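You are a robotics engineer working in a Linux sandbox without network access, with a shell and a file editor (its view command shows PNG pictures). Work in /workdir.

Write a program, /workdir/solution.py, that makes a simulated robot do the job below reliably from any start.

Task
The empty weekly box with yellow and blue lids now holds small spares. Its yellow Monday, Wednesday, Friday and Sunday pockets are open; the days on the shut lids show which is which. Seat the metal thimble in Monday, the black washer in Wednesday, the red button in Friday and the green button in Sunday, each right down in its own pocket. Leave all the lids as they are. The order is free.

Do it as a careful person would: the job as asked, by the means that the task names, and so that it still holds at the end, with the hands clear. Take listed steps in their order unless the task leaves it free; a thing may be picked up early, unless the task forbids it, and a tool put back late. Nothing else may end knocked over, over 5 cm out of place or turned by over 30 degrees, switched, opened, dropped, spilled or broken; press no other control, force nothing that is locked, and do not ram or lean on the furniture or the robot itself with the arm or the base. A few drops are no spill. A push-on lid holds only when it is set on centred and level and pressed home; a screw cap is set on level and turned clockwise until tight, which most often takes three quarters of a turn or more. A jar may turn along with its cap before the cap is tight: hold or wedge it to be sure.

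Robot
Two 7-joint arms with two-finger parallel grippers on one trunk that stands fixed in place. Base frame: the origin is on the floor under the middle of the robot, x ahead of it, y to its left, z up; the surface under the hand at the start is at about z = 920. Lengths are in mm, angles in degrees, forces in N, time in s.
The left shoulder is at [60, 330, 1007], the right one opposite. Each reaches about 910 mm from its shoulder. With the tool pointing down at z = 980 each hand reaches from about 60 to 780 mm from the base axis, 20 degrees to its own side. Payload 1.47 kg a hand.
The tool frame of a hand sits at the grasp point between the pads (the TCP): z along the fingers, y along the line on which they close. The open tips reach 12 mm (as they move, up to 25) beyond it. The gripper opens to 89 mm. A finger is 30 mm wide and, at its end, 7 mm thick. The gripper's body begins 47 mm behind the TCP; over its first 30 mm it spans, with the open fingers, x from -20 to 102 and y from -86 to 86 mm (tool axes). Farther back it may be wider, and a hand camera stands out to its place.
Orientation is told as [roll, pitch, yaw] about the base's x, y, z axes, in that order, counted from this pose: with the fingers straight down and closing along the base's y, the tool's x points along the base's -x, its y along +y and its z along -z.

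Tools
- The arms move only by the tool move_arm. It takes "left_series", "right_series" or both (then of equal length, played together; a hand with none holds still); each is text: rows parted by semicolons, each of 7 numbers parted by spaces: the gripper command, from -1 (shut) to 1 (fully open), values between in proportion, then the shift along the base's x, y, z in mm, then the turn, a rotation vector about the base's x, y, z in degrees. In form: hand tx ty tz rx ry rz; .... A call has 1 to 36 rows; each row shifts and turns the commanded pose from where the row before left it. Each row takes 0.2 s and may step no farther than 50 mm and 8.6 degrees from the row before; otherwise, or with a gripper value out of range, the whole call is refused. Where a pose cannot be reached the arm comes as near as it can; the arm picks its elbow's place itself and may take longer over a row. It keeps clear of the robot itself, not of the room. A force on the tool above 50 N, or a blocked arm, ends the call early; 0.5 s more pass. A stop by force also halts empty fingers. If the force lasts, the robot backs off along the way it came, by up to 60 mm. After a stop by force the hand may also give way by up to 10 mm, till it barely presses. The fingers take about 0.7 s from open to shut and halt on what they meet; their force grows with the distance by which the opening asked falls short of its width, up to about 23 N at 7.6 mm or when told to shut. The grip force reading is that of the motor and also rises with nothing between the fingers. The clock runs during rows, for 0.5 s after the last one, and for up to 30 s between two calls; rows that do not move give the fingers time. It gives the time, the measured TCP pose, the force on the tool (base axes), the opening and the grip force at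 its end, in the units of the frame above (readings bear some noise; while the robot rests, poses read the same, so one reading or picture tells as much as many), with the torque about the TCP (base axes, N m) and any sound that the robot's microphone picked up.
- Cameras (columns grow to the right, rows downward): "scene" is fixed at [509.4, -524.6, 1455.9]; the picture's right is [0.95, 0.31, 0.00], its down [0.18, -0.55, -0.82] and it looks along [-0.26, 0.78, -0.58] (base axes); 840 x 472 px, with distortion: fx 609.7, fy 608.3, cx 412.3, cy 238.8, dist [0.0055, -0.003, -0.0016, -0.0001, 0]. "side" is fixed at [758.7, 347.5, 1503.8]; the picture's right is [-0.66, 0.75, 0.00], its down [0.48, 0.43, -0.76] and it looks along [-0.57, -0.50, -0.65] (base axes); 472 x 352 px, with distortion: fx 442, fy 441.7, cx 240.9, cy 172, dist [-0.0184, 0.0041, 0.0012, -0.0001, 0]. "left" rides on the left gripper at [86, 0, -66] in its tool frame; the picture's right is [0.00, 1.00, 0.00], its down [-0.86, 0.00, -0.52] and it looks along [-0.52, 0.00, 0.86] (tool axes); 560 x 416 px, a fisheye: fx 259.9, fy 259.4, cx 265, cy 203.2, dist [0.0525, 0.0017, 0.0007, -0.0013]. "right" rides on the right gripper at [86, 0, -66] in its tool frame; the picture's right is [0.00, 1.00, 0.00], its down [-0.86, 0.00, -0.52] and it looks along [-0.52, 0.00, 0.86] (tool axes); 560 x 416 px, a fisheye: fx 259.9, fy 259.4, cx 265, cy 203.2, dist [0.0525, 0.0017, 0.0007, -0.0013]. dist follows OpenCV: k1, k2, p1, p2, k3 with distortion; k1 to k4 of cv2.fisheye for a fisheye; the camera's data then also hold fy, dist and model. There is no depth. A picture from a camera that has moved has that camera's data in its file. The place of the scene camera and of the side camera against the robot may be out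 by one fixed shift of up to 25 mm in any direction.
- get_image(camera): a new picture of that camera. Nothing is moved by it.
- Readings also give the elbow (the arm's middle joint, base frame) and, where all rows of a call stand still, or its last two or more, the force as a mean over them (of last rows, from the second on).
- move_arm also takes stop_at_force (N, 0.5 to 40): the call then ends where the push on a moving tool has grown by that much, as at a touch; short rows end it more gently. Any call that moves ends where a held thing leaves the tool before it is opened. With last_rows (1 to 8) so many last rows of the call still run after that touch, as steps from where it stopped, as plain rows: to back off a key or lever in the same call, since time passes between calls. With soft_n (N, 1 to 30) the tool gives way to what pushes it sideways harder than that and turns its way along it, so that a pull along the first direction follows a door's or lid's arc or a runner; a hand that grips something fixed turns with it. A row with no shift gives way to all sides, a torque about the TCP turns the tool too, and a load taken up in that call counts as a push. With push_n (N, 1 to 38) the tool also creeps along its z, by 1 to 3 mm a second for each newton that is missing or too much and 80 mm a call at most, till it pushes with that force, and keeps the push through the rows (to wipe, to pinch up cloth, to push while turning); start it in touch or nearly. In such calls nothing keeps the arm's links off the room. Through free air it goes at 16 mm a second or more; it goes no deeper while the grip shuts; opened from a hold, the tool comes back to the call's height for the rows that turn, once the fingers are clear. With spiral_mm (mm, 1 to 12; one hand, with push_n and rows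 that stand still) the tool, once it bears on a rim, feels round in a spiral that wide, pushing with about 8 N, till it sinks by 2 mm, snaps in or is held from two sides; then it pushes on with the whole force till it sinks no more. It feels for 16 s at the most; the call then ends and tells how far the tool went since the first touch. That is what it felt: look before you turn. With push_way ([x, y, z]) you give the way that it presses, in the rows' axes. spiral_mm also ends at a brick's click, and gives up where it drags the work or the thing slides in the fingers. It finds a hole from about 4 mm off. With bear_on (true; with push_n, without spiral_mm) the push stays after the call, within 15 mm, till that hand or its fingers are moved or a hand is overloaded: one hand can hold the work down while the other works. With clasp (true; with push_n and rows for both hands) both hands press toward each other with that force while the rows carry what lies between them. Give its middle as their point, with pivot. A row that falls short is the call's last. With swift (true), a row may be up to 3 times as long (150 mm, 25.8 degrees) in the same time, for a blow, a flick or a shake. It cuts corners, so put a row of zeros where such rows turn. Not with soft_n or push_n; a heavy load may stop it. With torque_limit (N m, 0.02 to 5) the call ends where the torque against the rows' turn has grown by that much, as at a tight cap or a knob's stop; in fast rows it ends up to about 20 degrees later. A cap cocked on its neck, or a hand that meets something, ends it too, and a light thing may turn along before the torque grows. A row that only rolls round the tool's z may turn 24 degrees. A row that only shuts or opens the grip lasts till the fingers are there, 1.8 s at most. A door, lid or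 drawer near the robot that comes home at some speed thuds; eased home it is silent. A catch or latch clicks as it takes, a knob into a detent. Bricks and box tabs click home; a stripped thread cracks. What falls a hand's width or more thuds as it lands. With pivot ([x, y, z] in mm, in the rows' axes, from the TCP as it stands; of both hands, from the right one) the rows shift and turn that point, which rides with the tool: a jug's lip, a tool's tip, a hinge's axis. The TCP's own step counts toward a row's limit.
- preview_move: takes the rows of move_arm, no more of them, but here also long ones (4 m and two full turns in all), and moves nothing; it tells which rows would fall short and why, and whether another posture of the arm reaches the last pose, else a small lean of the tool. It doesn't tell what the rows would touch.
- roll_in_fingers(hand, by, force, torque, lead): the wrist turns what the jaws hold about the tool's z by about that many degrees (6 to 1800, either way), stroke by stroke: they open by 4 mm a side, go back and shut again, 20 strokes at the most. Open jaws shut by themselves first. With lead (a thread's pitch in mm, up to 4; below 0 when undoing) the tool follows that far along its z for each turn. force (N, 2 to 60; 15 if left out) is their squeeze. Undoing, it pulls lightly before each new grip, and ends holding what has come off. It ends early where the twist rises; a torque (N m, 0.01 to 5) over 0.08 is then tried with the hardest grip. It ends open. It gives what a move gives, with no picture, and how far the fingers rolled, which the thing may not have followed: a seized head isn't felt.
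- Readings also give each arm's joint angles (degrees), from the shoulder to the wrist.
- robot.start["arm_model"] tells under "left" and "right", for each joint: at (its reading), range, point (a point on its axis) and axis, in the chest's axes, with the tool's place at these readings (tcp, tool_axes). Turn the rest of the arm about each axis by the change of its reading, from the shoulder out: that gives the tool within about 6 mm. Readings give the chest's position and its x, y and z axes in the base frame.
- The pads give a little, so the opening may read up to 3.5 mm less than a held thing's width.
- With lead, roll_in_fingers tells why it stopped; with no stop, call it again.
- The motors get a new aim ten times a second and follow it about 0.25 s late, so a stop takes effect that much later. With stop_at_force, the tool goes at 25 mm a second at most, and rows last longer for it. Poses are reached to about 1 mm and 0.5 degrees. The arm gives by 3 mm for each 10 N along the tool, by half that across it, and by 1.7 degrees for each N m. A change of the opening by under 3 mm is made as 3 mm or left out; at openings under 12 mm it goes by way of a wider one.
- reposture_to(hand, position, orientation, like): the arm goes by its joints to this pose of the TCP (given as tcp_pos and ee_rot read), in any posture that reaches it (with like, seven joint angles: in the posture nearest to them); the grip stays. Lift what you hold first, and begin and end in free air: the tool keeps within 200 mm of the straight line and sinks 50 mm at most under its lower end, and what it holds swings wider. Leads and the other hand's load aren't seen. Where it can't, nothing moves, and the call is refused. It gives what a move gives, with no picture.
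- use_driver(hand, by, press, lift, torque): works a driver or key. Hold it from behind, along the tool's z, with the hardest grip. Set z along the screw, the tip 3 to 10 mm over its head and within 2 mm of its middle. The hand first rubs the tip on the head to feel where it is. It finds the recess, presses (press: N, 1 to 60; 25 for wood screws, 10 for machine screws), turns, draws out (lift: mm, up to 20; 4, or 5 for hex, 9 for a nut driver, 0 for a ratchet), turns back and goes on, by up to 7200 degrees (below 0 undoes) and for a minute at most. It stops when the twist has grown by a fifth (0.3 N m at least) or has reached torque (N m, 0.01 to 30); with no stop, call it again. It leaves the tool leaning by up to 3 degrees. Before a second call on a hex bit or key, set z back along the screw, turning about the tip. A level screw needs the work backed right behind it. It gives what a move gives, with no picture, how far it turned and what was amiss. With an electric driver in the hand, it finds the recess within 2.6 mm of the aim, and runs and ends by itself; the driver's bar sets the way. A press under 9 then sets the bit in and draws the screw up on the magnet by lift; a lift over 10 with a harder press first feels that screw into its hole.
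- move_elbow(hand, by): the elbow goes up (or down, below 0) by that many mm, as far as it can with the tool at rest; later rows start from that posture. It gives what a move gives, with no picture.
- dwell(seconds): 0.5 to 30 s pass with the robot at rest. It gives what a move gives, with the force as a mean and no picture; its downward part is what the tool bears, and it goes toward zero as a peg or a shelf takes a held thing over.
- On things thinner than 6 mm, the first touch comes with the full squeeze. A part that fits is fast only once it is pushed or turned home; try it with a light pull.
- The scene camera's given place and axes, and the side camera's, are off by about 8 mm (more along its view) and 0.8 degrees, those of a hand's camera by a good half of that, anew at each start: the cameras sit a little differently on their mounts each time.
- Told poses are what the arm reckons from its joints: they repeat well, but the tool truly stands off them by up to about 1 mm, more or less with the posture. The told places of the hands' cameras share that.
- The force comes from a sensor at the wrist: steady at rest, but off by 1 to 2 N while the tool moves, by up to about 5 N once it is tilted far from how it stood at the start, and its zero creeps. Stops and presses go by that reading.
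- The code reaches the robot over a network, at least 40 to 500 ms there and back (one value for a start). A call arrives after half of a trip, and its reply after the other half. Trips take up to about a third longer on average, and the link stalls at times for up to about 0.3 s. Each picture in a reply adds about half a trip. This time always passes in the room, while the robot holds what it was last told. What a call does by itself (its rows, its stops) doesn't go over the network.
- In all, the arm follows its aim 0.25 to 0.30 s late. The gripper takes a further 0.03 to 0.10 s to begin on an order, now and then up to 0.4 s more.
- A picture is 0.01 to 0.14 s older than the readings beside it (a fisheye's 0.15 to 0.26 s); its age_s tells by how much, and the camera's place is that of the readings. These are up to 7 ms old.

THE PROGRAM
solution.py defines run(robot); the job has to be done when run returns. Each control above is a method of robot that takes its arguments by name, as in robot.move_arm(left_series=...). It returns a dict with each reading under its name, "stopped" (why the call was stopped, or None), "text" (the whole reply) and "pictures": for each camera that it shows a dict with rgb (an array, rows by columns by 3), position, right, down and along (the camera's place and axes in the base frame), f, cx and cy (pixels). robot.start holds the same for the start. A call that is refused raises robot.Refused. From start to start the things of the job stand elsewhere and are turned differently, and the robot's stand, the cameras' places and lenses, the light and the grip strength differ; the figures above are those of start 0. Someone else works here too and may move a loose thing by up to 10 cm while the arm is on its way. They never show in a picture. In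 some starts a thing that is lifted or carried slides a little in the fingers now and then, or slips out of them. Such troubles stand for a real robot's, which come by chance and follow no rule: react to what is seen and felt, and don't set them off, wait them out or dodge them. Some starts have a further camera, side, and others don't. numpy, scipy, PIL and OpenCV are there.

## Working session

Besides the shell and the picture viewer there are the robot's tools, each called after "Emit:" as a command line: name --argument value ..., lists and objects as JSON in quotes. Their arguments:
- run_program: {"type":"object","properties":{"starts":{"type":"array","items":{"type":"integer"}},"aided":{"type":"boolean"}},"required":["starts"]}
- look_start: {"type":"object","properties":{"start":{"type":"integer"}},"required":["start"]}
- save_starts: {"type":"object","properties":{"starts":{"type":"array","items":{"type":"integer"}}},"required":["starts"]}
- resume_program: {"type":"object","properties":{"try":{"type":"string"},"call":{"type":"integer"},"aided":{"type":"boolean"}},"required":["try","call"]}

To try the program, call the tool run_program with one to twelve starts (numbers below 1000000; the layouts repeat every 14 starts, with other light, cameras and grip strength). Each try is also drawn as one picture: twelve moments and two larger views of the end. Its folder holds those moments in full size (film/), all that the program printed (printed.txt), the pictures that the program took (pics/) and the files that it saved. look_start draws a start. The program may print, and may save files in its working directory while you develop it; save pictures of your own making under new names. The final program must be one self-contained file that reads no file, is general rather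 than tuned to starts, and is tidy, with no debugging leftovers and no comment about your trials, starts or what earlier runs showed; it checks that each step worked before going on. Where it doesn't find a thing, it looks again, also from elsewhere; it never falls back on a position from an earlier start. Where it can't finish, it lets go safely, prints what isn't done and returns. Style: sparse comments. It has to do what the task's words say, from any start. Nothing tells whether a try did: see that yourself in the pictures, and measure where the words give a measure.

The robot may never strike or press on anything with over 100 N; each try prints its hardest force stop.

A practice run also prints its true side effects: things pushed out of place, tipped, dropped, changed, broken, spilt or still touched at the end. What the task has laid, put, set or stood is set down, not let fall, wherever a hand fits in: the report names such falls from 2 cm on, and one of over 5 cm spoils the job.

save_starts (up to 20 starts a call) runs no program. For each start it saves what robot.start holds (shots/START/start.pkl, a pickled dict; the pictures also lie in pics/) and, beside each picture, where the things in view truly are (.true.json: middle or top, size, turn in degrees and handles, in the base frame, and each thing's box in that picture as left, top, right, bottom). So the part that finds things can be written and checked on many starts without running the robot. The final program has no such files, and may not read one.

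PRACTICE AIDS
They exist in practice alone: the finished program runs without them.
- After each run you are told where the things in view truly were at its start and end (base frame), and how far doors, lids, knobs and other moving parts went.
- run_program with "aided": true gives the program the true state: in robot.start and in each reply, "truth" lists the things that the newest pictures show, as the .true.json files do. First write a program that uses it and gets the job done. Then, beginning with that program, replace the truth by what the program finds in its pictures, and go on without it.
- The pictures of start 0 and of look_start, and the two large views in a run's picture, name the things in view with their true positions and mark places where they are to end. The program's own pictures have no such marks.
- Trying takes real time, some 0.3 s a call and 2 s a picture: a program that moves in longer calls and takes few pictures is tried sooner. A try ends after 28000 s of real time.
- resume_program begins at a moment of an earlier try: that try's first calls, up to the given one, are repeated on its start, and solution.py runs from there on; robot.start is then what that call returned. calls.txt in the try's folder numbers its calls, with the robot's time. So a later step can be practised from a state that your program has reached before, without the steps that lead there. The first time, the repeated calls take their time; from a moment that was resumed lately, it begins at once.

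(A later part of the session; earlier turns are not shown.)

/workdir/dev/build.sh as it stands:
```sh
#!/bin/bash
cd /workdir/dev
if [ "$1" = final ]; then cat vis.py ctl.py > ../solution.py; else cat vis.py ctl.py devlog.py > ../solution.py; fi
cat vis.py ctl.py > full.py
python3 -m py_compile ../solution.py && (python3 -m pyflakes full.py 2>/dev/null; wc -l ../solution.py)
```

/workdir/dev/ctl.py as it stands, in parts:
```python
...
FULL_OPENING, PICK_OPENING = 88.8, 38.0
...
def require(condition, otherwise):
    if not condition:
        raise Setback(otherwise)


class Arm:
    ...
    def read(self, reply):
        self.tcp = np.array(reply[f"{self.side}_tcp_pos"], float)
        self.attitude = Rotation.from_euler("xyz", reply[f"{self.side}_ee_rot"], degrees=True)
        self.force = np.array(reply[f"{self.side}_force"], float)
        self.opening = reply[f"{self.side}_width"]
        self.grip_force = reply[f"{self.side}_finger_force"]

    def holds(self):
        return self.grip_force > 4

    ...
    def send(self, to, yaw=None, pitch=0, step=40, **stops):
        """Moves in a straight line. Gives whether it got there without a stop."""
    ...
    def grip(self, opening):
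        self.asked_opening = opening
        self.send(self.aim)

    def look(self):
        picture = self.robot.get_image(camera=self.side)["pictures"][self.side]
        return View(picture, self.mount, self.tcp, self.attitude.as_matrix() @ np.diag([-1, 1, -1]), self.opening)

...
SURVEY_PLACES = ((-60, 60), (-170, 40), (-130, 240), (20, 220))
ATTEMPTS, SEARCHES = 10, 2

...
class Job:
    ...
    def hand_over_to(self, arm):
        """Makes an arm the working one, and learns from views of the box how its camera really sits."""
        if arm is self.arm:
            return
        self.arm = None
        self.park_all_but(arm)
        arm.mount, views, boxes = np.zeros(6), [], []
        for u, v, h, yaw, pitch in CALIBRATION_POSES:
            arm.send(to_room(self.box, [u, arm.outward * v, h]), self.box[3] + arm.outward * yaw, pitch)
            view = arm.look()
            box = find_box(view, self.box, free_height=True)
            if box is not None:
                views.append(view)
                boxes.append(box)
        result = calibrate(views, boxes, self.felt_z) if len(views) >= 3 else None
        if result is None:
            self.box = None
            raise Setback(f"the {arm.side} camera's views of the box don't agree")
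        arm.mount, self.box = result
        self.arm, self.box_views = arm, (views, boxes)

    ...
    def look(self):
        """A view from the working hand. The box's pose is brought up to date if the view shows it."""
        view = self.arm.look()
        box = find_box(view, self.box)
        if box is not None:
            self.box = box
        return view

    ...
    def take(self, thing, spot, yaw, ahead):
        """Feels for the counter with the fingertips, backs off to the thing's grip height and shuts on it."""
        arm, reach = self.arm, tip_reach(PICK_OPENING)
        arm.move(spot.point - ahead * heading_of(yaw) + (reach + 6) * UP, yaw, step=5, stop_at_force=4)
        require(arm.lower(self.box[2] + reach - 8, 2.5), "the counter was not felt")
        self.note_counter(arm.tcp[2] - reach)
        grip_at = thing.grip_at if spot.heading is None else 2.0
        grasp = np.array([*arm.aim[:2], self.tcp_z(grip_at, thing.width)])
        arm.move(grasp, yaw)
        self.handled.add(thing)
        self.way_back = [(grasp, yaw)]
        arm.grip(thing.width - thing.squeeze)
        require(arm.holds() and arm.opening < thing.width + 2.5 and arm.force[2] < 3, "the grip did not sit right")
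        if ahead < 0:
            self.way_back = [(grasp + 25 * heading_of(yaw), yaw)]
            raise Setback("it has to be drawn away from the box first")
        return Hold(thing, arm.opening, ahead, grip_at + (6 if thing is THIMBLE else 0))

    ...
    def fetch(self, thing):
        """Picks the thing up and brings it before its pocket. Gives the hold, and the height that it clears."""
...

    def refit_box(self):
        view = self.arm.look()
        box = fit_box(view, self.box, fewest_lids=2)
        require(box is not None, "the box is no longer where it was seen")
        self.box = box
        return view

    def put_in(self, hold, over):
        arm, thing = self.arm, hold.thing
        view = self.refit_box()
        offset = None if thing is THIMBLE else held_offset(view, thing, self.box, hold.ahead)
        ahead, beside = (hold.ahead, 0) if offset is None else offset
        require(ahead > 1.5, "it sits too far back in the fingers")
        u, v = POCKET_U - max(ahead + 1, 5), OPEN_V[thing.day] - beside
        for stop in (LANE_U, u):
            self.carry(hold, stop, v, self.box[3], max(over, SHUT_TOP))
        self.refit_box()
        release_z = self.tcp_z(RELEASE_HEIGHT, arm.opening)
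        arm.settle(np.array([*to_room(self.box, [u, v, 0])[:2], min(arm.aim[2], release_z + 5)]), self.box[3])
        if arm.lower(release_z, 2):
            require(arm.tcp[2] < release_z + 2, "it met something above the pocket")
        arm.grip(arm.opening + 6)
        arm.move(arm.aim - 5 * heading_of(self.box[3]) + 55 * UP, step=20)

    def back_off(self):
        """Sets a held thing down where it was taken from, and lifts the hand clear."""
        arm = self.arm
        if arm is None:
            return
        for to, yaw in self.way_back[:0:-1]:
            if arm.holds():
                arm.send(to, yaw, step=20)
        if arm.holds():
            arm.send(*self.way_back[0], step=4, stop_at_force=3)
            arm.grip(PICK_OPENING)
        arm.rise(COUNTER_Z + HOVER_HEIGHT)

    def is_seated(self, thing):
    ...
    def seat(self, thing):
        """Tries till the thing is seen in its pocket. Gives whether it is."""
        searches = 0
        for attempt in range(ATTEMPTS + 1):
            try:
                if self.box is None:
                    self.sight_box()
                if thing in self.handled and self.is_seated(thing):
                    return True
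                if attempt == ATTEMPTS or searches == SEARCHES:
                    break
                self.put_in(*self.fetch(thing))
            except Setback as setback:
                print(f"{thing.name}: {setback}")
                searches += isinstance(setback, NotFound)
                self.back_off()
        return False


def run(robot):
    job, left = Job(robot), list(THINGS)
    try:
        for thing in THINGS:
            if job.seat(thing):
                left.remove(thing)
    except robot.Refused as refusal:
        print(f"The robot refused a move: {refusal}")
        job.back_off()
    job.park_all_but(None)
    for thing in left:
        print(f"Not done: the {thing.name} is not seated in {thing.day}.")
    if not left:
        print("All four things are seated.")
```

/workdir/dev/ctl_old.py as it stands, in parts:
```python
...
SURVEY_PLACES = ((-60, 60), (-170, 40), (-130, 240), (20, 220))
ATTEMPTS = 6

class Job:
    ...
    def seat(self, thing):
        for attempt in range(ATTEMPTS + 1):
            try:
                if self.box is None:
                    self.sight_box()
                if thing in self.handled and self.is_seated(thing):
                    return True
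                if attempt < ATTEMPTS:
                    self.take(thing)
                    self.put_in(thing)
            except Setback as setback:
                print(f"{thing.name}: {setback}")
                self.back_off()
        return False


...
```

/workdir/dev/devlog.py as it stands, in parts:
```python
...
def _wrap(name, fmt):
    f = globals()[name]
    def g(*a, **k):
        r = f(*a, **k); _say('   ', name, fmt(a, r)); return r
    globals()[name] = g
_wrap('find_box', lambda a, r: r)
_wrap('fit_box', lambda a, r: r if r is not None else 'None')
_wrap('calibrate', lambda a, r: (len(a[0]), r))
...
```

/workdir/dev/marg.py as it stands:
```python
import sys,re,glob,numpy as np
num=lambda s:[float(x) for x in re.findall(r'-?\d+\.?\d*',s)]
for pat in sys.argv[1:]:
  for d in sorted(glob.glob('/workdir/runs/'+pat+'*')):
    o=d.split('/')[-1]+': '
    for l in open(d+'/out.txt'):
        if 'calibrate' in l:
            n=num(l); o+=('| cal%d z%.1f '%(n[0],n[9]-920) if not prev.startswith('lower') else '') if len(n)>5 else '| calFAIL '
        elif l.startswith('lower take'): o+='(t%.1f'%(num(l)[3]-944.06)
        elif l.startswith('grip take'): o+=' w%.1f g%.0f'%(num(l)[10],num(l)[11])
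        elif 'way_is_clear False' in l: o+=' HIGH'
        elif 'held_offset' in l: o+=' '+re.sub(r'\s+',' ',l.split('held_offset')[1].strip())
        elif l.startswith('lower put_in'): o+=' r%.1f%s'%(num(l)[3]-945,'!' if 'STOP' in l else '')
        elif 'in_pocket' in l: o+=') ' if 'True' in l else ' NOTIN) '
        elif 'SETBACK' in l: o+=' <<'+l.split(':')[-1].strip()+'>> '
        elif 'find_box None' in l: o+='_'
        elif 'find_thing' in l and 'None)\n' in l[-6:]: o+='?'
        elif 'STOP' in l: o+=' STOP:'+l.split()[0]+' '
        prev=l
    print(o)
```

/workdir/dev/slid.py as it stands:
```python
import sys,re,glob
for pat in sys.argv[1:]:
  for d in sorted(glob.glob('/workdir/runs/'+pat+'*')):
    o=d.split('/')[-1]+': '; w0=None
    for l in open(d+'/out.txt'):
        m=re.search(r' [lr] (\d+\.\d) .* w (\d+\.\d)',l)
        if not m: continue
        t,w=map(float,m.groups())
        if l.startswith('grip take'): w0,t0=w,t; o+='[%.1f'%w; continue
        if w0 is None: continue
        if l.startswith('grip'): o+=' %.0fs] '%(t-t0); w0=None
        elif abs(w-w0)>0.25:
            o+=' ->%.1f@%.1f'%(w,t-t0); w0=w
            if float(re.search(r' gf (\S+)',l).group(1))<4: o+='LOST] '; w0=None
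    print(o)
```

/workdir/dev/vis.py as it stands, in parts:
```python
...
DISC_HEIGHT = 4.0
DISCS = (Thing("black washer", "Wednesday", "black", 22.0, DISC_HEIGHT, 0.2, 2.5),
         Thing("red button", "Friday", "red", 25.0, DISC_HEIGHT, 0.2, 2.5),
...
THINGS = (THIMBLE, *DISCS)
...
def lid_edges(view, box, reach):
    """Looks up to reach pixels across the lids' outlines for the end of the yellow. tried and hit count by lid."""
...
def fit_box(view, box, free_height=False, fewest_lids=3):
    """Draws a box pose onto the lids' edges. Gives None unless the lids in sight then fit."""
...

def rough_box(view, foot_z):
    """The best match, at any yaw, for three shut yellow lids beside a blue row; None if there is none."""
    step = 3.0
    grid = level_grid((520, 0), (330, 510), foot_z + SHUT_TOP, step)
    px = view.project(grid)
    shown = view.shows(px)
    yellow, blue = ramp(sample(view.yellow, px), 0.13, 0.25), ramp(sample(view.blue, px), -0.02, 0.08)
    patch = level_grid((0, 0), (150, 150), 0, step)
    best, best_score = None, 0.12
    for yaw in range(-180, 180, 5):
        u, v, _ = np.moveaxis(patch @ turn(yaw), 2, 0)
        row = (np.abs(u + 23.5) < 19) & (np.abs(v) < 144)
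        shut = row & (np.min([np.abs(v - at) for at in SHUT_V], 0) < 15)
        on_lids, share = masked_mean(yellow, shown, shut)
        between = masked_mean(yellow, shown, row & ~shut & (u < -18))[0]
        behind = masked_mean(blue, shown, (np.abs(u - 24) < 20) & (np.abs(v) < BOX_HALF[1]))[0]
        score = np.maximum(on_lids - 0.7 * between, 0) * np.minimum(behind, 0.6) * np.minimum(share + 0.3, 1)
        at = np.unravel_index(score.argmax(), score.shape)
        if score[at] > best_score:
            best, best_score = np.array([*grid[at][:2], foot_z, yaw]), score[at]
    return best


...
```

```bash
cd /workdir/dev && cat > ed.py <<'E'
class Ed:
    def __init__(s,f): s.f=f; s.s=open(f).read()
    def rep(s,a,b):
        assert s.s.count(a)==1,(s.s.count(a),a); s.s=s.s.replace(a,b); return s
    def span(s,a,b,new):
        i=s.s.index(a); j=s.s.index(b,i) if b else len(s.s); s.s=s.s[:i]+new+s.s[j:]; return s
    def save(s): open(s.f,'w').write(s.s)
E
python3 - <<'E'
from ed import Ed
e=Ed('vis.py')
e.rep('22.0, DISC_HEIGHT, 0.2, 2.5)','22.0, DISC_HEIGHT, 0.2, 4.0)')
e.rep('''def rough_box(''','''def still_there(view, box):
    """Whether the lids' edges that a view shows, however few, are where the box's pose puts them."""
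    edges = lid_edges(view, box, 6)
    return edges.hit.sum() >= 0.6 * edges.tried.sum()


def rough_box(''')
e.save()
e=Ed('ctl.py')
e.rep("self.grip_force > 4","self.grip_force > 2.5")
e.rep("arm.opening < thing.width + 2.5","arm.opening < thing.width + 1.2")
e.span("    def refit_box","        offset = None if",'''    def put_in(self, hold, over):
        arm, thing = self.arm, hold.thing
        view = arm.look()
        require(still_there(view, self.box), "the box is no longer where it was seen")
''')
e.rep('''        self.refit_box()
''','''        view = arm.look()
        box = fit_box(view, self.box, fewest_lids=2)
        require(box is not None or still_there(view, self.box), "the box is no longer where it was seen")
        self.box = self.box if box is None else box
''')
e.rep('''            arm.send(*self.way_back[0], step=4, stop_at_force=3)
            arm.grip(PICK_OPENING)
''','''            arm.send(*self.way_back[0], step=4, stop_at_force=3)
        if arm.asked_opening < PICK_OPENING:
            arm.grip(PICK_OPENING)
''')
e.rep('''        for thing in THINGS:
            if job.seat(thing):
''','''        # The second round is for a thing that another one lay in the way of.
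        for thing in THINGS + THINGS:
            if thing in left and job.seat(thing):
''')
e.rep("ATTEMPTS, SEARCHES = 10, 2","ATTEMPTS = 6")
e.rep("        searches = 0\n","")
e.rep('''                if attempt == ATTEMPTS or searches == SEARCHES:
                    break
                self.put_in(*self.fetch(thing))
''','''                if attempt < ATTEMPTS:
                    self.put_in(*self.fetch(thing))
''')
e.rep('''                searches += isinstance(setback, NotFound)
                self.back_off()
''','''                self.back_off()
                if isinstance(setback, NotFound):
                    break
''')
e.save()
e=Ed('marg.py')
e.rep("'find_thing' in l and 'None)\\n' in l[-6:]","'find_thing' in l and 'None)\\n' in l[-6:] and 'find_thing' not in prev and 'grips' not in prev")
e.rep("elif 'find_box None' in l","elif 'fit_box None' in l and 'put_in' in prev: o+=' NOFIT'\n        elif 'find_box None' in l")
e.save()
e=Ed('devlog.py')
e.rep("_wrap('fit_box'","_wrap('still_there', lambda a, r: r)\n_wrap('fit_box'")
e.save()
E
./build.sh
```

```text
923 ../solution.py
```

Emit:
run_program --starts '[606,707,202,1009,1110,1211]'

```text
start 606: the program ran to its end; ended at 167 s after 132 calls; force stops 0; side effects: none; picture: runs/013_start606/film.png
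truly, at the start (base frame, mm): thimble middle [434.0, 131.0, 930.0], turned -52.0 degrees; monday morning cell top [569.0, 46.0, 922.0], turned -90.0 degrees; tap washer middle [467.0, -32.0, 922.0], turned -148.0 degrees; wednesday morning cell top [569.0, -18.0, 922.0], turned -90.0 degrees; red coat button middle [431.0, 40.0, 922.0], turned -146.0 degrees; friday morning cell top [569.0, -82.0, 922.0], turned -90.0 degrees; green coat button middle [567.0, -195.0, 922.0], turned 115.0 degrees; sunday morning cell top [569.0, -146.0, 922.0], turned -90.0 degrees; bottle cork middle [480.0, -270.0, 937.0], turned -90.0 degrees; sunday morning lid middle [585.0, -146.0, 960.0], turned to 85.0 degrees (shut 0.0, open 85.0); saturday morning lid middle [566.0, -114.0, 939.0], turned to -0.0 degrees (shut 0.0, open 85.0); friday morning lid middle [585.0, -82.0, 960.0], turned to 85.0 degrees (shut 0.0, open 85.0); monday morning lid middle [585.0, 46.0, 960.0], turned to 85.0 degrees (shut 0.0, open 85.0); thursday morning lid middle [566.0, -50.0, 939.0], turned to -0.0 degrees (shut 0.0, open 85.0); wednesday morning lid middle [585.0, -18.0, 960.0], turned to 85.0 degrees (shut 0.0, open 85.0); tuesday morning lid middle [567.0, 14.0, 939.0], turned to -0.0 degrees (shut 0.0, open 85.0)
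truly, at the end (base frame, mm): thimble middle [568.0, 48.0, 932.0], turned -51.0 degrees; monday morning cell top [569.0, 46.0, 922.0], turned -90.0 degrees; tap washer middle [569.0, -19.0, 924.0], turned -151.0 degrees; wednesday morning cell top [569.0, -18.0, 922.0], turned -90.0 degrees; red coat button middle [570.0, -85.0, 924.0], turned -148.0 degrees; friday morning cell top [569.0, -82.0, 922.0], turned -90.0 degrees; green coat button middle [570.0, -145.0, 924.0], turned -154.0 degrees; sunday morning cell top [569.0, -146.0, 922.0], turned -90.0 degrees; bottle cork middle [480.0, -270.0, 937.0], turned -90.0 degrees; kitchen scale tare button middle [474.0, 595.0, 939.0], slid to -0.0 (shut 0.0, open 2.0); sunday morning lid middle [585.0, -146.0, 960.0], turned to 85.0 degrees (shut 0.0, open 85.0); saturday morning lid middle [566.0, -114.0, 939.0], turned to -0.0 degrees (shut 0.0, open 85.0); kitchen scale middle [560.0, 650.0, 929.0], turned -90.0 degrees; brass pestle middle [672.0, -288.0, 936.0], turned 179.0 degrees; sunday evening lid middle [613.0, -146.0, 939.0], turned to -0.0 degrees (shut 0.0, open 85.0)
truly, parts that move: sunday morning lid turns from 0 (shut) to 85 (open) degrees: 85 at the start, 85 to 85 on the way, 85 at the end; saturday morning lid turns from 0 (shut) to 85 (open) degrees: -0 at the start, -0 to -0 on the way, -0 at the end; friday morning lid turns from 0 (shut) to 85 (open) degrees: 85 at the start, 85 to 85 on the way, 85 at the end; monday morning lid turns from 0 (shut) to 85 (open) degrees: 85 at the start, 85 to 85 on the way, 85 at the end; thursday morning lid turns from 0 (shut) to 85 (open) degrees: -0 at the start, -0 to -0 on the way, -0 at the end; wednesday morning lid turns from 0 (shut) to 85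 (open) degrees: 85 at the start, 85 to 85 on the way, 85 at the end; tuesday morning lid turns from 0 (shut) to 85 (open) degrees: -0 at the start, -0 to -0 on the way, -0 at the end; monday evening lid turns from 0 (shut) to 85 (open) degrees: -0 at the start, -0 to -0 on the way, -0 at the end
black washer: it is no longer where it was seen
All four things are seated.

start 707: the program ran to its end; ended at 192 s after 120 calls; force stops 0; side effects: none; picture: runs/013_start707/film.png
truly, at the start (base frame, mm): thimble middle [405.0, 95.0, 930.0], turned 120.0 degrees; monday morning cell top [519.0, 96.0, 922.0], turned -90.0 degrees; tap washer middle [389.0, 28.0, 922.0], turned 75.0 degrees; wednesday morning cell top [519.0, 32.0, 922.0], turned -90.0 degrees; red coat button middle [463.0, 47.0, 922.0], turned -81.0 degrees; friday morning cell top [519.0, -32.0, 922.0], turned -90.0 degrees; green coat button middle [394.0, -11.0, 922.0], turned 47.0 degrees; sunday morning cell top [519.0, -96.0, 922.0], turned -90.0 degrees; monday morning lid middle [535.0, 96.0, 960.0], turned to 85.0 degrees (shut 0.0, open 85.0); tuesday morning lid middle [517.0, 64.0, 939.0], turned to -0.0 degrees (shut 0.0, open 85.0); wednesday morning lid middle [535.0, 32.0, 960.0], turned to 85.0 degrees (shut 0.0, open 85.0); monday evening lid middle [564.0, 96.0, 939.0], turned to -0.0 degrees (shut 0.0, open 85.0); thursday morning lid middle [517.0, 0.0, 939.0], turned to -0.0 degrees (shut 0.0, open 85.0); tuesday evening lid middle [564.0, 64.0, 939.0], turned to -0.0 degrees (shut 0.0, open 85.0); friday morning lid middle [535.0, -32.0, 960.0], turned to 85.0 degrees (shut 0.0, open 85.0); wednesday evening lid middle [564.0, 32.0, 939.0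], turned to -0.0 degrees (shut 0.0, open 85.0)
truly, at the end (base frame, mm): thimble middle [517.0, 100.0, 932.0], turned 120.0 degrees; monday morning cell top [519.0, 96.0, 922.0], turned -90.0 degrees; tap washer middle [518.0, 32.0, 924.0], turned 105.0 degrees; wednesday morning cell top [519.0, 32.0, 922.0], turned -90.0 degrees; red coat button middle [518.0, -33.0, 924.0], turned -81.0 degrees; friday morning cell top [519.0, -32.0, 922.0], turned -90.0 degrees; green coat button middle [517.0, -99.0, 924.0], turned 45.0 degrees; sunday morning cell top [519.0, -96.0, 922.0], turned -90.0 degrees; bottle cork middle [430.0, -220.0, 937.0], turned -90.0 degrees; brass pestle middle [622.0, -238.0, 936.0], turned 179.0 degrees; monday morning lid middle [535.0, 96.0, 960.0], turned to 85.0 degrees (shut 0.0, open 85.0); sunday morning lid middle [535.0, -96.0, 960.0], turned to 85.0 degrees (shut 0.0, open 85.0); chilled lamb cube middle [651.0, 450.0, 937.0], turned 180.0 degrees; sour cherry middle [662.0, -451.0, 934.0], turned 139.0 degrees; walnut middle [662.0, 281.0, 939.0], turned -144.0 degrees; walnut middle [648.0, 238.0, 939.0], turned -72.0 degrees
truly, parts that move: monday morning lid turns from 0 (shut) to 85 (open) degrees: 85 at the start, 85 to 85 on the way, 85 at the end; tuesday morning lid turns from 0 (shut) to 85 (open) degrees: -0 at the start, -0 to -0 on the way, -0 at the end; wednesday morning lid turns from 0 (shut) to 85 (open) degrees: 85 at the start, 85 to 85 on the way, 85 at the end; monday evening lid turns from 0 (shut) to 85 (open) degrees: -0 at the start, -0 to -0 on the way, -0 at the end; thursday morning lid turns from 0 (shut) to 85 (open) degrees: -0 at the start, -0 to -0 on the way, -0 at the end; tuesday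 evening lid turns from 0 (shut) to 85 (open) degrees: -0 at the start, -0 to -0 on the way, -0 at the end; friday morning lid turns from 0 (shut) to 85 (open) degrees: 85 at the start, 85 to 85 on the way, 85 at the end; wednesday evening lid turns from 0 (shut) to 85 (open) degrees: -0 at the start, -0 to -0 on the way, -0 at the end
All four things are seated.

start 202: the program ran to its end; ended at 154 s after 122 calls; force stops 0; side effects: none; picture: runs/013_start202/film.png
truly, at the start (base frame, mm): thimble middle [380.0, 189.0, 930.0], turned -86.0 degrees; monday morning cell top [519.0, 96.0, 922.0], turned -90.0 degrees; tap washer middle [466.0, 23.0, 922.0], turned 58.0 degrees; wednesday morning cell top [519.0, 32.0, 922.0], turned -90.0 degrees; red coat button middle [452.0, 104.0, 922.0], turned -28.0 degrees; friday morning cell top [519.0, -32.0, 922.0], turned -90.0 degrees; green coat button middle [409.0, -146.0, 922.0], turned 136.0 degrees; sunday morning cell top [519.0, -96.0, 922.0], turned -90.0 degrees; sunday morning lid middle [535.0, -96.0, 960.0], turned to 85.0 degrees (shut 0.0, open 85.0); friday morning lid middle [535.0, -32.0, 960.0], turned to 85.0 degrees (shut 0.0, open 85.0); bottle cork middle [430.0, -220.0, 937.0], turned -90.0 degrees; saturday morning lid middle [516.0, -64.0, 939.0], turned to -0.0 degrees (shut 0.0, open 85.0); thursday morning lid middle [517.0, 0.0, 939.0], turned to -0.0 degrees (shut 0.0, open 85.0); wednesday morning lid middle [535.0, 32.0, 960.0], turned to 85.0 degrees (shut 0.0, open 85.0); sunday evening lid middle [563.0, -96.0, 939.0], turned to -0.0 degrees (shut 0.0, open 85.0); saturday evening lid middle [563.0, -64.0, 939.0], turned to -0.0 degrees (shut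 0.0, open 85.0)
truly, at the end (base frame, mm): thimble middle [515.0, 92.0, 932.0], turned -80.0 degrees; monday morning cell top [519.0, 96.0, 922.0], turned -90.0 degrees; tap washer middle [519.0, 31.0, 924.0], turned 61.0 degrees; wednesday morning cell top [519.0, 32.0, 922.0], turned -90.0 degrees; red coat button middle [517.0, -33.0, 924.0], turned -39.0 degrees; friday morning cell top [519.0, -32.0, 922.0], turned -90.0 degrees; green coat button middle [516.0, -96.0, 924.0], turned -157.0 degrees; sunday morning cell top [519.0, -96.0, 922.0], turned -90.0 degrees; bottle cork middle [430.0, -220.0, 937.0], turned -90.0 degrees; kitchen scale tare button middle [424.0, 645.0, 939.0], slid to -0.0 (shut 0.0, open 2.0); brass pestle middle [622.0, -238.0, 936.0], turned 179.0 degrees; monday morning lid middle [535.0, 96.0, 960.0], turned to 85.0 degrees (shut 0.0, open 85.0); sunday morning lid middle [535.0, -96.0, 960.0], turned to 85.0 degrees (shut 0.0, open 85.0); chilled lamb cube middle [651.0, 450.0, 937.0], turned 180.0 degrees; sour cherry middle [662.0, -451.0, 934.0], turned 139.0 degrees; walnut middle [662.0, 281.0, 939.0], turned -144.0 degrees
truly, parts that move: sunday morning lid turns from 0 (shut) to 85 (open) degrees: 85 at the start, 85 to 85 on the way, 85 at the end; friday morning lid turns from 0 (shut) to 85 (open) degrees: 85 at the start, 85 to 85 on the way, 85 at the end; saturday morning lid turns from 0 (shut) to 85 (open) degrees: -0 at the start, -0 to -0 on the way, -0 at the end; thursday morning lid turns from 0 (shut) to 85 (open) degrees: -0 at the start, -0 to -0 on the way, -0 at the end; wednesday morning lid turns from 0 (shut) to 85 (open) degrees: 85 at the start, 85 to 85 on the way, 85 at the end; sunday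 evening lid turns from 0 (shut) to 85 (open) degrees: -0 at the start, -0 to -0 on the way, -0 at the end; saturday evening lid turns from 0 (shut) to 85 (open) degrees: -0 at the start, -0 to -0 on the way, -0 at the end; monday morning lid turns from 0 (shut) to 85 (open) degrees: 85 at the start, 85 to 85 on the way, 85 at the end
All four things are seated.

start 1009: the program ran to its end; ended at 136 s after 113 calls; force stops 0; side effects: none; picture: runs/013_start1009/film.png
truly, at the start (base frame, mm): thimble middle [425.0, 266.0, 930.0], turned 46.0 degrees; monday morning cell top [469.0, 146.0, 922.0], turned -90.0 degrees; tap washer middle [356.0, 12.0, 922.0], turned 59.0 degrees; wednesday morning cell top [469.0, 82.0, 922.0], turned -90.0 degrees; red coat button middle [342.0, 171.0, 922.0], turned 39.0 degrees; friday morning cell top [469.0, 18.0, 922.0], turned -90.0 degrees; green coat button middle [396.0, -31.0, 922.0], turned 47.0 degrees; sunday morning cell top [469.0, -46.0, 922.0], turned -90.0 degrees; sunday morning lid middle [485.0, -46.0, 960.0], turned to 85.0 degrees (shut 0.0, open 85.0); friday morning lid middle [485.0, 18.0, 960.0], turned to 85.0 degrees (shut 0.0, open 85.0); saturday morning lid middle [467.0, -14.0, 939.0], turned to -0.0 degrees (shut 0.0, open 85.0); sunday evening lid middle [514.0, -46.0, 939.0], turned to -0.0 degrees (shut 0.0, open 85.0); saturday evening lid middle [514.0, -14.0, 939.0], turned to -0.0 degrees (shut 0.0, open 85.0); friday evening lid middle [514.0, 18.0, 939.0], turned to -0.0 degrees (shut 0.0, open 85.0); thursday morning lid middle [467.0, 50.0, 939.0], turned to -0.0 degrees (shut 0.0, open 85.0); wednesday morning lid middle [485.0, 82.0, 960.0], turned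 to 85.0 degrees (shut 0.0, open 85.0)
truly, at the end (base frame, mm): thimble middle [461.0, 150.0, 932.0], turned 46.0 degrees; monday morning cell top [469.0, 146.0, 922.0], turned -90.0 degrees; tap washer middle [468.0, 82.0, 924.0], turned 63.0 degrees; wednesday morning cell top [469.0, 82.0, 922.0], turned -90.0 degrees; red coat button middle [469.0, 17.0, 924.0], turned 39.0 degrees; friday morning cell top [469.0, 18.0, 922.0], turned -90.0 degrees; green coat button middle [468.0, -45.0, 924.0], turned 45.0 degrees; sunday morning cell top [469.0, -46.0, 922.0], turned -90.0 degrees; bottle cork middle [380.0, -170.0, 937.0], turned -90.0 degrees; monday morning lid middle [485.0, 146.0, 960.0], turned to 85.0 degrees (shut 0.0, open 85.0); walnut middle [598.0, 288.0, 939.0], turned -72.0 degrees; tuesday morning lid middle [466.0, 114.0, 939.0], turned to -0.0 degrees (shut 0.0, open 85.0); sour cherry middle [612.0, -401.0, 934.0], turned 139.0 degrees; walnut middle [612.0, 332.0, 939.0], turned -144.0 degrees; monday evening lid middle [513.0, 146.0, 939.0], turned to -0.0 degrees (shut 0.0, open 85.0); sour cherry middle [614.0, -427.0, 934.0], turned -119.0 degrees
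truly, parts that move: sunday morning lid turns from 0 (shut) to 85 (open) degrees: 85 at the start, 85 to 85 on the way, 85 at the end; friday morning lid turns from 0 (shut) to 85 (open) degrees: 85 at the start, 85 to 85 on the way, 85 at the end; saturday morning lid turns from 0 (shut) to 85 (open) degrees: -0 at the start, -0 to -0 on the way, -0 at the end; sunday evening lid turns from 0 (shut) to 85 (open) degrees: -0 at the start, -0 to -0 on the way, -0 at the end; saturday evening lid turns from 0 (shut) to 85 (open) degrees: -0 at the start, -0 to -0 on the way, -0 at the end; friday evening lid turns from 0 (shut) to 85 (open) degrees: -0 at the start, -0 to -0 on the way, -0 at the end; thursday morning lid turns from 0 (shut) to 85 (open) degrees: -0 at the start, -0 to -0 on the way, -0 at the end; wednesday morning lid turns from 0 (shut) to 85 (open) degrees: 85 at the start, 85 to 85 on the way, 85 at the end
All four things are seated.

start 1110: the program ran to its end; ended at 208 s after 170 calls; force stops 0; side effects: none; picture: runs/013_start1110/film.png
truly, at the start (base frame, mm): thimble middle [434.0, 131.0, 930.0], turned -52.0 degrees; monday morning cell top [569.0, 46.0, 922.0], turned -90.0 degrees; tap washer middle [467.0, -32.0, 922.0], turned -148.0 degrees; wednesday morning cell top [569.0, -18.0, 922.0], turned -90.0 degrees; red coat button middle [431.0, 40.0, 922.0], turned -146.0 degrees; friday morning cell top [569.0, -82.0, 922.0], turned -90.0 degrees; green coat button middle [567.0, -195.0, 922.0], turned 115.0 degrees; sunday morning cell top [569.0, -146.0, 922.0], turned -90.0 degrees; monday morning lid middle [585.0, 46.0, 960.0], turned to 85.0 degrees (shut 0.0, open 85.0); tuesday morning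 lid middle [567.0, 14.0, 939.0], turned to -0.0 degrees (shut 0.0, open 85.0); wednesday morning lid middle [585.0, -18.0, 960.0], turned to 85.0 degrees (shut 0.0, open 85.0); bottle cork middle [480.0, -270.0, 937.0], turned -90.0 degrees; monday evening lid middle [614.0, 46.0, 939.0], turned to -0.0 degrees (shut 0.0, open 85.0); thursday morning lid middle [566.0, -50.0, 939.0], turned to -0.0 degrees (shut 0.0, open 85.0); tuesday evening lid middle [614.0, 14.0, 939.0], turned to -0.0 degrees (shut 0.0, open 85.0); wednesday evening lid middle [613.0, -18.0, 939.0], turned to -0.0 degrees (shut 0.0, open 85.0)
truly, at the end (base frame, mm): thimble middle [567.0, 45.0, 932.0], turned -46.0 degrees; monday morning cell top [569.0, 46.0, 922.0], turned -90.0 degrees; tap washer middle [569.0, -18.0, 924.0], turned -152.0 degrees; wednesday morning cell top [569.0, -18.0, 922.0], turned -90.0 degrees; red coat button middle [568.0, -84.0, 924.0], turned -145.0 degrees; friday morning cell top [569.0, -82.0, 922.0], turned -90.0 degrees; green coat button middle [568.0, -147.0, 924.0], turned -152.0 degrees; sunday morning cell top [569.0, -146.0, 922.0], turned -90.0 degrees; bottle cork middle [480.0, -270.0, 937.0], turned -90.0 degrees; kitchen scale tare button middle [474.0, 595.0, 939.0], slid to -0.0 (shut 0.0, open 2.0); sunday morning lid middle [585.0, -146.0, 960.0], turned to 85.0 degrees (shut 0.0, open 85.0); saturday morning lid middle [566.0, -114.0, 939.0], turned to -0.0 degrees (shut 0.0, open 85.0); kitchen scale middle [560.0, 650.0, 929.0], turned -90.0 degrees; brass pestle middle [672.0, -288.0, 936.0], turned 179.0 degrees; sunday evening lid middle [613.0, -146.0, 939.0], turned to -0.0 degrees (shut 0.0, open 85.0)
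truly, parts that move: monday morning lid turns from 0 (shut) to 85 (open) degrees: 85 at the start, 85 to 85 on the way, 85 at the end; tuesday morning lid turns from 0 (shut) to 85 (open) degrees: -0 at the start, -0 to -0 on the way, -0 at the end; wednesday morning lid turns from 0 (shut) to 85 (open) degrees: 85 at the start, 85 to 85 on the way, 85 at the end; monday evening lid turns from 0 (shut) to 85 (open) degrees: -0 at the start, -0 to -0 on the way, -0 at the end; thursday morning lid turns from 0 (shut) to 85 (open) degrees: -0 at the start, -0 to -0 on the way, -0 at the end; tuesday evening lid turns from 0 (shut) to 85 (open) degrees: -0 at the start, -0 to -0 on the way, -0 at the end; wednesday evening lid turns from 0 (shut) to 85 (open) degrees: -0 at the start, -0 to -0 on the way, -0 at the end; friday morning lid turns from 0 (shut) to 85 (open) degrees: 85 at the start, 85 to 85 on the way, 85 at the end
thimble: it is no longer where it was seen
thimble: it slipped out of the fingers
green button: the grip did not sit right
All four things are seated.

start 1211: the program ran to its end; ended at 141 s after 122 calls; force stops 0; side effects: none; picture: runs/013_start1211/film.png
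truly, at the start (base frame, mm): thimble middle [405.0, 95.0, 930.0], turned 120.0 degrees; monday morning cell top [519.0, 96.0, 922.0], turned -90.0 degrees; tap washer middle [389.0, 28.0, 922.0], turned 75.0 degrees; wednesday morning cell top [519.0, 32.0, 922.0], turned -90.0 degrees; red coat button middle [463.0, 47.0, 922.0], turned -81.0 degrees; friday morning cell top [519.0, -32.0, 922.0], turned -90.0 degrees; green coat button middle [394.0, -11.0, 922.0], turned 47.0 degrees; sunday morning cell top [519.0, -96.0, 922.0], turned -90.0 degrees; bottle cork middle [430.0, -220.0, 937.0], turned -90.0 degrees; sunday morning lid middle [535.0, -96.0, 960.0], turned to 85.0 degrees (shut 0.0, open 85.0); monday morning lid middle [535.0, 96.0, 960.0], turned to 85.0 degrees (shut 0.0, open 85.0); friday morning lid middle [535.0, -32.0, 960.0], turned to 85.0 degrees (shut 0.0, open 85.0); saturday morning lid middle [516.0, -64.0, 939.0], turned to -0.0 degrees (shut 0.0, open 85.0); tuesday morning lid middle [517.0, 64.0, 939.0], turned to -0.0 degrees (shut 0.0, open 85.0); wednesday morning lid middle [535.0, 32.0, 960.0], turned to 85.0 degrees (shut 0.0, open 85.0); thursday morning lid middle [517.0, 0.0, 939.0], turned to -0.0 degrees (shut 0.0, open 85.0)
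truly, at the end (base frame, mm): thimble middle [521.0, 96.0, 932.0], turned 114.0 degrees; monday morning cell top [519.0, 96.0, 922.0], turned -90.0 degrees; tap washer middle [519.0, 32.0, 924.0], turned 105.0 degrees; wednesday morning cell top [519.0, 32.0, 922.0], turned -90.0 degrees; red coat button middle [519.0, -33.0, 924.0], turned -81.0 degrees; friday morning cell top [519.0, -32.0, 922.0], turned -90.0 degrees; green coat button middle [517.0, -94.0, 924.0], turned 47.0 degrees; sunday morning cell top [519.0, -96.0, 922.0], turned -90.0 degrees; bottle cork middle [430.0, -220.0, 937.0], turned -90.0 degrees; kitchen scale tare button middle [424.0, 645.0, 939.0], slid to -0.0 (shut 0.0, open 2.0); brass pestle middle [622.0, -238.0, 936.0], turned 179.0 degrees; monday morning lid middle [535.0, 96.0, 960.0], turned to 85.0 degrees (shut 0.0, open 85.0); sunday morning lid middle [535.0, -96.0, 960.0], turned to 85.0 degrees (shut 0.0, open 85.0); chilled lamb cube middle [651.0, 450.0, 937.0], turned 180.0 degrees; sour cherry middle [662.0, -451.0, 934.0], turned 139.0 degrees; walnut middle [662.0, 281.0, 939.0], turned -144.0 degrees
truly, parts that move: sunday morning lid turns from 0 (shut) to 85 (open) degrees: 85 at the start, 85 to 85 on the way, 85 at the end; monday morning lid turns from 0 (shut) to 85 (open) degrees: 85 at the start, 85 to 85 on the way, 85 at the end; friday morning lid turns from 0 (shut) to 85 (open) degrees: 85 at the start, 85 to 85 on the way, 85 at the end; saturday morning lid turns from 0 (shut) to 85 (open) degrees: -0 at the start, -0 to -0 on the way, -0 at the end; tuesday morning lid turns from 0 (shut) to 85 (open) degrees: -0 at the start, -0 to -0 on the way, -0 at the end; wednesday morning lid turns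 from 0 (shut) to 85 (open) degrees: 85 at the start, 85 to 85 on the way, 85 at the end; thursday morning lid turns from 0 (shut) to 85 (open) degrees: -0 at the start, -0 to -0 on the way, -0 at the end; monday evening lid turns from 0 (shut) to 85 (open) degrees: -0 at the start, -0 to -0 on the way, -0 at the end
All four things are seated.
```

```bash
cd /workdir/dev && python3 marg.py 013; python3 slid.py 013; for r in 606 1110; do grep "find_thing.*\(washer\|thimble\|green\).*array\|SETBACK\|grip take\|PIC.*\(approach\|hover\)\|STOP.*held" ../runs/013_start$r/out.txt | cut -c1-150; echo; done
```

```text
013_start1009: | cal4 z0.9 (t-0.1 w16.5 g16 r21.8) (t0.3 w22.0 g11 [5.5 1.3] r22.5) (t0.0 w24.4 g16 [5.3 2. ] r21.8) (t0.4 w24.4 g17 [6. 1.2] r22.5) 
013_start1110: | cal4 z0.9 ? <<it is no longer where it was seen>> (t0.1 w16.4 g17 STOP:carry  <<it slipped out of the fingers>>  NOTIN)  NOTIN) (t0.3 w16.4 g17 r21.1) | cal4 z0.3 (t0.0 w22.0 g11 [ 4. -1.5] r21.6) (t0.0 w24.5 g17 None r21.2) (t-0.2 w23.6 g26 <<the grip did not sit right>>  STOP:back_off  NOTIN)  NOTIN) (t0.1 w24.5 g18 None r22.6) 
013_start1211: | cal4 z1.5 (t-0.3 w16.4 g17 r21.4) (t-0.3 w22.1 g10 [5.2 0.2] r20.9) (t0.0 w24.4 g18 [ 6.3 -0.2] r21.9) | cal4 z0.2 (t0.1 w24.4 g17 [ 6.7 -1.3] r21.2) 
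013_start202: | cal4 z1.0 (t0.6 w16.4 g18 r22.4) (t0.5 w22.1 g7 [5.2 0.5] r22.0) (t0.5 w24.4 g18 None r21.4) | cal4 z0.4 (t0.2 w24.4 g17 [6.8 1.7] r22.3) 
013_start606: | cal4 z-0.6 (t0.4 w16.4 g18 r21.5) | cal4 z0.3 ? <<it is no longer where it was seen>> (t0.2 w22.1 g14 [ 5.7 -0.5] r21.6) (t0.4 w24.4 g17 [ 5.7 -0.7] r22.7) (t0.0 w24.4 g17 [ 5. -0.7] r21.1) 
013_start707: | cal4 z0.0 (t0.2 w16.5 g18 r22.2) (t0.3 w21.9 g9 [6.2 1. ] r22.2) (t0.3 w24.3 g17 None r21.6) | cal4 z0.2 _(t0.2 w24.3 g18 [5.7 1.2] r22.3) 
013_start1009: [16.5 14s] [22.0 10s] [24.4 12s] [24.4 9s] 
013_start1110: [16.4 ->12.4@2.5LOST] [16.4 10s] [22.0 10s] [24.5 12s] [23.6 ->24.5@1.2 2s] [24.5 ->23.9@6.6 14s] 
013_start1211: [16.4 11s] [22.1 10s] [24.4 10s] [24.4 10s] 
013_start202: [16.4 14s] [22.1 10s] [24.4 10s] [24.4 ->23.9@4.6 ->24.4@7.4 ->23.9@8.7 12s] 
013_start606: [16.4 13s] [22.1 10s] [24.4 12s] [24.4 14s] 
013_start707: [16.5 15s] [21.9 14s] [24.3 13s] [24.3 14s] 
    find_thing ('thimble', (array([434.9, 132. , 919.4]), 0.95, None))
  PIC 6 hover_over/look
    find_thing ('thimble', (array([435.1, 131.2, 919.4]), 0.78, None))
  PIC 7 fetch/approach
    find_thing ('thimble', (array([434.9, 131.7, 919.4]), 0.74, None))
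    find_thing ('black washer', (array([467.4, -32. , 919.4]), 1.0, None))
    find_thing ('black washer', (array([467.1, -32.5, 919.4]), 1.0, None))
grip take l 30.6 [428.7 132.  953. ] err [-0.1  0.2  0. ] yaw None F [-0.3 -0.1  0. ] w 16.4 gf 17.6 
    find_thing ('black washer', (array([467.4, -31.8, 920.5]), 1.0, None))
  PIC 12 hover_over/hand_over_to
  PIC 13 hover_over/hand_over_to
  PIC 14 hover_over/hand_over_to
  PIC 15 hover_over/hand_over_to
  PIC 16 hover_over/look
    find_thing ('black washer', (array([467.4, -33.3, 920.3]), 1.0, None))
  PIC 17 fetch/approach
SETBACK <run_path>.Setback: it is no longer where it was seen
    find_thing ('black washer', (array([472. ,  57.9, 920.3]), 0.99, None))
  PIC 19 hover_over/look
    find_thing ('black washer', (array([474.3,  59.7, 920.3]), 1.0, None))
  PIC 20 fetch/approach
    find_thing ('black washer', (array([474. ,  60.2, 920.3]), 1.0, None))
    find_thing ('black washer', (array([472. ,  58.1, 920.3]), 0.99, None))
    find_thing ('black washer', (array([474.3,  59.8, 920.3]), 0.99, None))
grip take r 85.8 [468.   60.3 945.2] err [ 0.1  0.  -0.1] yaw None F [ 0.4 -0.3  0.1] w 22.1 gf 13.9 
  PIC 25 hover_over/look
  PIC 26 fetch/approach
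grip take r 114.4 [425.4  39.6 945.5] err [-0.4  0.3  0.1] yaw None F [-0.1  0.   0.4] w 24.4 gf 17.4 
    find_thing ('green button', (array([ 567.7, -195.4,  920.4]), 0.98, None))
  PIC 31 hover_over/look
    find_thing ('green button', (array([ 567.2, -195.9,  920.4]), 0.98, None))
  PIC 32 fetch/approach
    find_thing ('green button', (array([ 567.5, -196.4,  920.4]), 0.97, None))
    find_thing ('green button', (array([ 567.8, -195.5,  920.4]), 0.98, None))
    find_thing ('green button', (array([ 567.3, -196. ,  920.4]), 0.98, None))
grip take r 146.3 [ 568.2 -190.   945.4] err [0.2 0.1 0.2] yaw None F [0.2 0.1 0.3] w 24.4 gf 17.2 

    find_thing ('thimble', (array([434.2, 132. , 920.9]), 0.89, None))
  PIC 6 hover_over/look
    find_thing ('thimble', (array([434.4, 130.7, 920.9]), 0.74, None))
  PIC 7 fetch/approach
SETBACK <run_path>.Setback: it is no longer where it was seen
    find_thing ('thimble', (array([471.6,  56.1, 920.9]), 0.89, None))
  PIC 9 hover_over/look
    find_thing ('thimble', (array([472.4,  54.6, 920.9]), 0.85, None))
  PIC 10 fetch/approach
    find_thing ('thimble', (array([472.1,  53.8, 920.9]), 0.78, None))
    find_thing ('black washer', (array([465.6, -33. , 920.9]), 0.99, None))
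    find_thing ('black washer', (array([465.4, -32.5, 920.9]), 1.0, None))
grip take l 37.2 [466.6  54.1 952.6] err [-0.1  0.  -0. ] yaw None F [-0.2  0.   0.5] w 16.4 gf 16.9 
carry fetch l 39.7 [503.3  54.  965.7] err [-0.7  0.4 -0.2] yaw -0.4 F [-0.2  0.   0.4] w 12.4 gf 0.1 STOP stopped in row 3 (left hand): the held thin
SETBACK <run_path>.Setback: it slipped out of the fingers
    find_thing ('thimble', (array([505.6,  55.1, 920.3]), 0.91, None))
  PIC 14 hover_over/look
    find_thing ('thimble', (array([505.4,  52.8, 920.3]), 0.81, None))
  PIC 15 fetch/approach
    find_thing ('thimble', (array([505.4,  54.3, 920.3]), 0.78, None))
    find_thing ('black washer', (array([465.6, -32.5, 920.3]), 0.99, None))
    find_thing ('black washer', (array([465.6, -32.5, 920.3]), 0.99, None))
grip take l 60.0 [499.9  54.1 952.6] err [ 0.6 -0.6 -0.1] yaw None F [ 0.2 -0.1  0. ] w 16.4 gf 17.3 
    find_thing ('black washer', (array([465.7, -32.4, 920.4]), 0.99, None))
  PIC 20 hover_over/hand_over_to
  PIC 21 hover_over/hand_over_to
  PIC 22 hover_over/hand_over_to
  PIC 23 hover_over/hand_over_to
  PIC 24 hover_over/look
    find_thing ('black washer', (array([466.2, -33.7, 920.3]), 1.0, None))
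  PIC 25 fetch/approach
    find_thing ('black washer', (array([465.9, -33.9, 920.3]), 1.0, None))
    find_thing ('black washer', (array([465.7, -32.5, 920.3]), 0.99, None))
    find_thing ('black washer', (array([466.2, -33.7, 920.3]), 0.99, None))
grip take r 101.8 [461.1 -34.5 944.9] err [ 0.1 -0.  -0.2] yaw None F [0.1 0.2 0. ] w 22.0 gf 11.1 
  PIC 30 hover_over/look
  PIC 31 fetch/approach
grip take r 129.6 [424.3  38.3 945.3] err [-0.1  0.1  0.1] yaw None F [ 0.4 -0.1  0.1] w 24.5 gf 17.4 
    find_thing ('green button', (array([ 567. , -195.7,  920.2]), 0.98, None))
  PIC 36 hover_over/look
    find_thing ('green button', (array([ 566. , -196.9,  920.2]), 0.99, None))
  PIC 37 fetch/approach
    find_thing ('green button', (array([ 565.5, -195.7,  920.2]), 0.97, None))
    find_thing ('green button', (array([ 567. , -195.5,  920.2]), 0.98, None))
    find_thing ('green button', (array([ 566. , -196.8,  920.2]), 0.99, None))
grip take r 160.6 [ 565.7 -189.4  946.9] err [0.2 0.2 1.7] yaw None F [-0.9 -0.9  4.5] w 23.6 gf 26.4 
SETBACK <run_path>.Setback: the grip did not sit right
back_off _b r 161.8 [ 565.2 -189.7  945. ] err [-0.3 -0.1  0.1] yaw -88.9 F [0.1 0.1 0.6] w 24.5 gf 17.9 STOP stopped in row 2 (right hand): the held 
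    find_thing ('green button', (array([ 565.9, -195. ,  920. ]), 0.98, None))
  PIC 41 hover_over/look
    find_thing ('green button', (array([ 564.9, -196.7,  920. ]), 0.98, None))
  PIC 42 fetch/approach
    find_thing ('green button', (array([ 564.4, -195.5,  920. ]), 0.97, None))
    find_thing ('green button', (array([ 565.8, -195. ,  920. ]), 0.98, None))
    find_thing ('green button', (array([ 564.8, -196.7,  920. ]), 0.99, None))
grip take r 186.2 [ 564.4 -189.   945.1] err [-0.1  0.1 -0.1] yaw None F [0.3 0.1 0.1] w 24.5 gf 17.5 
```

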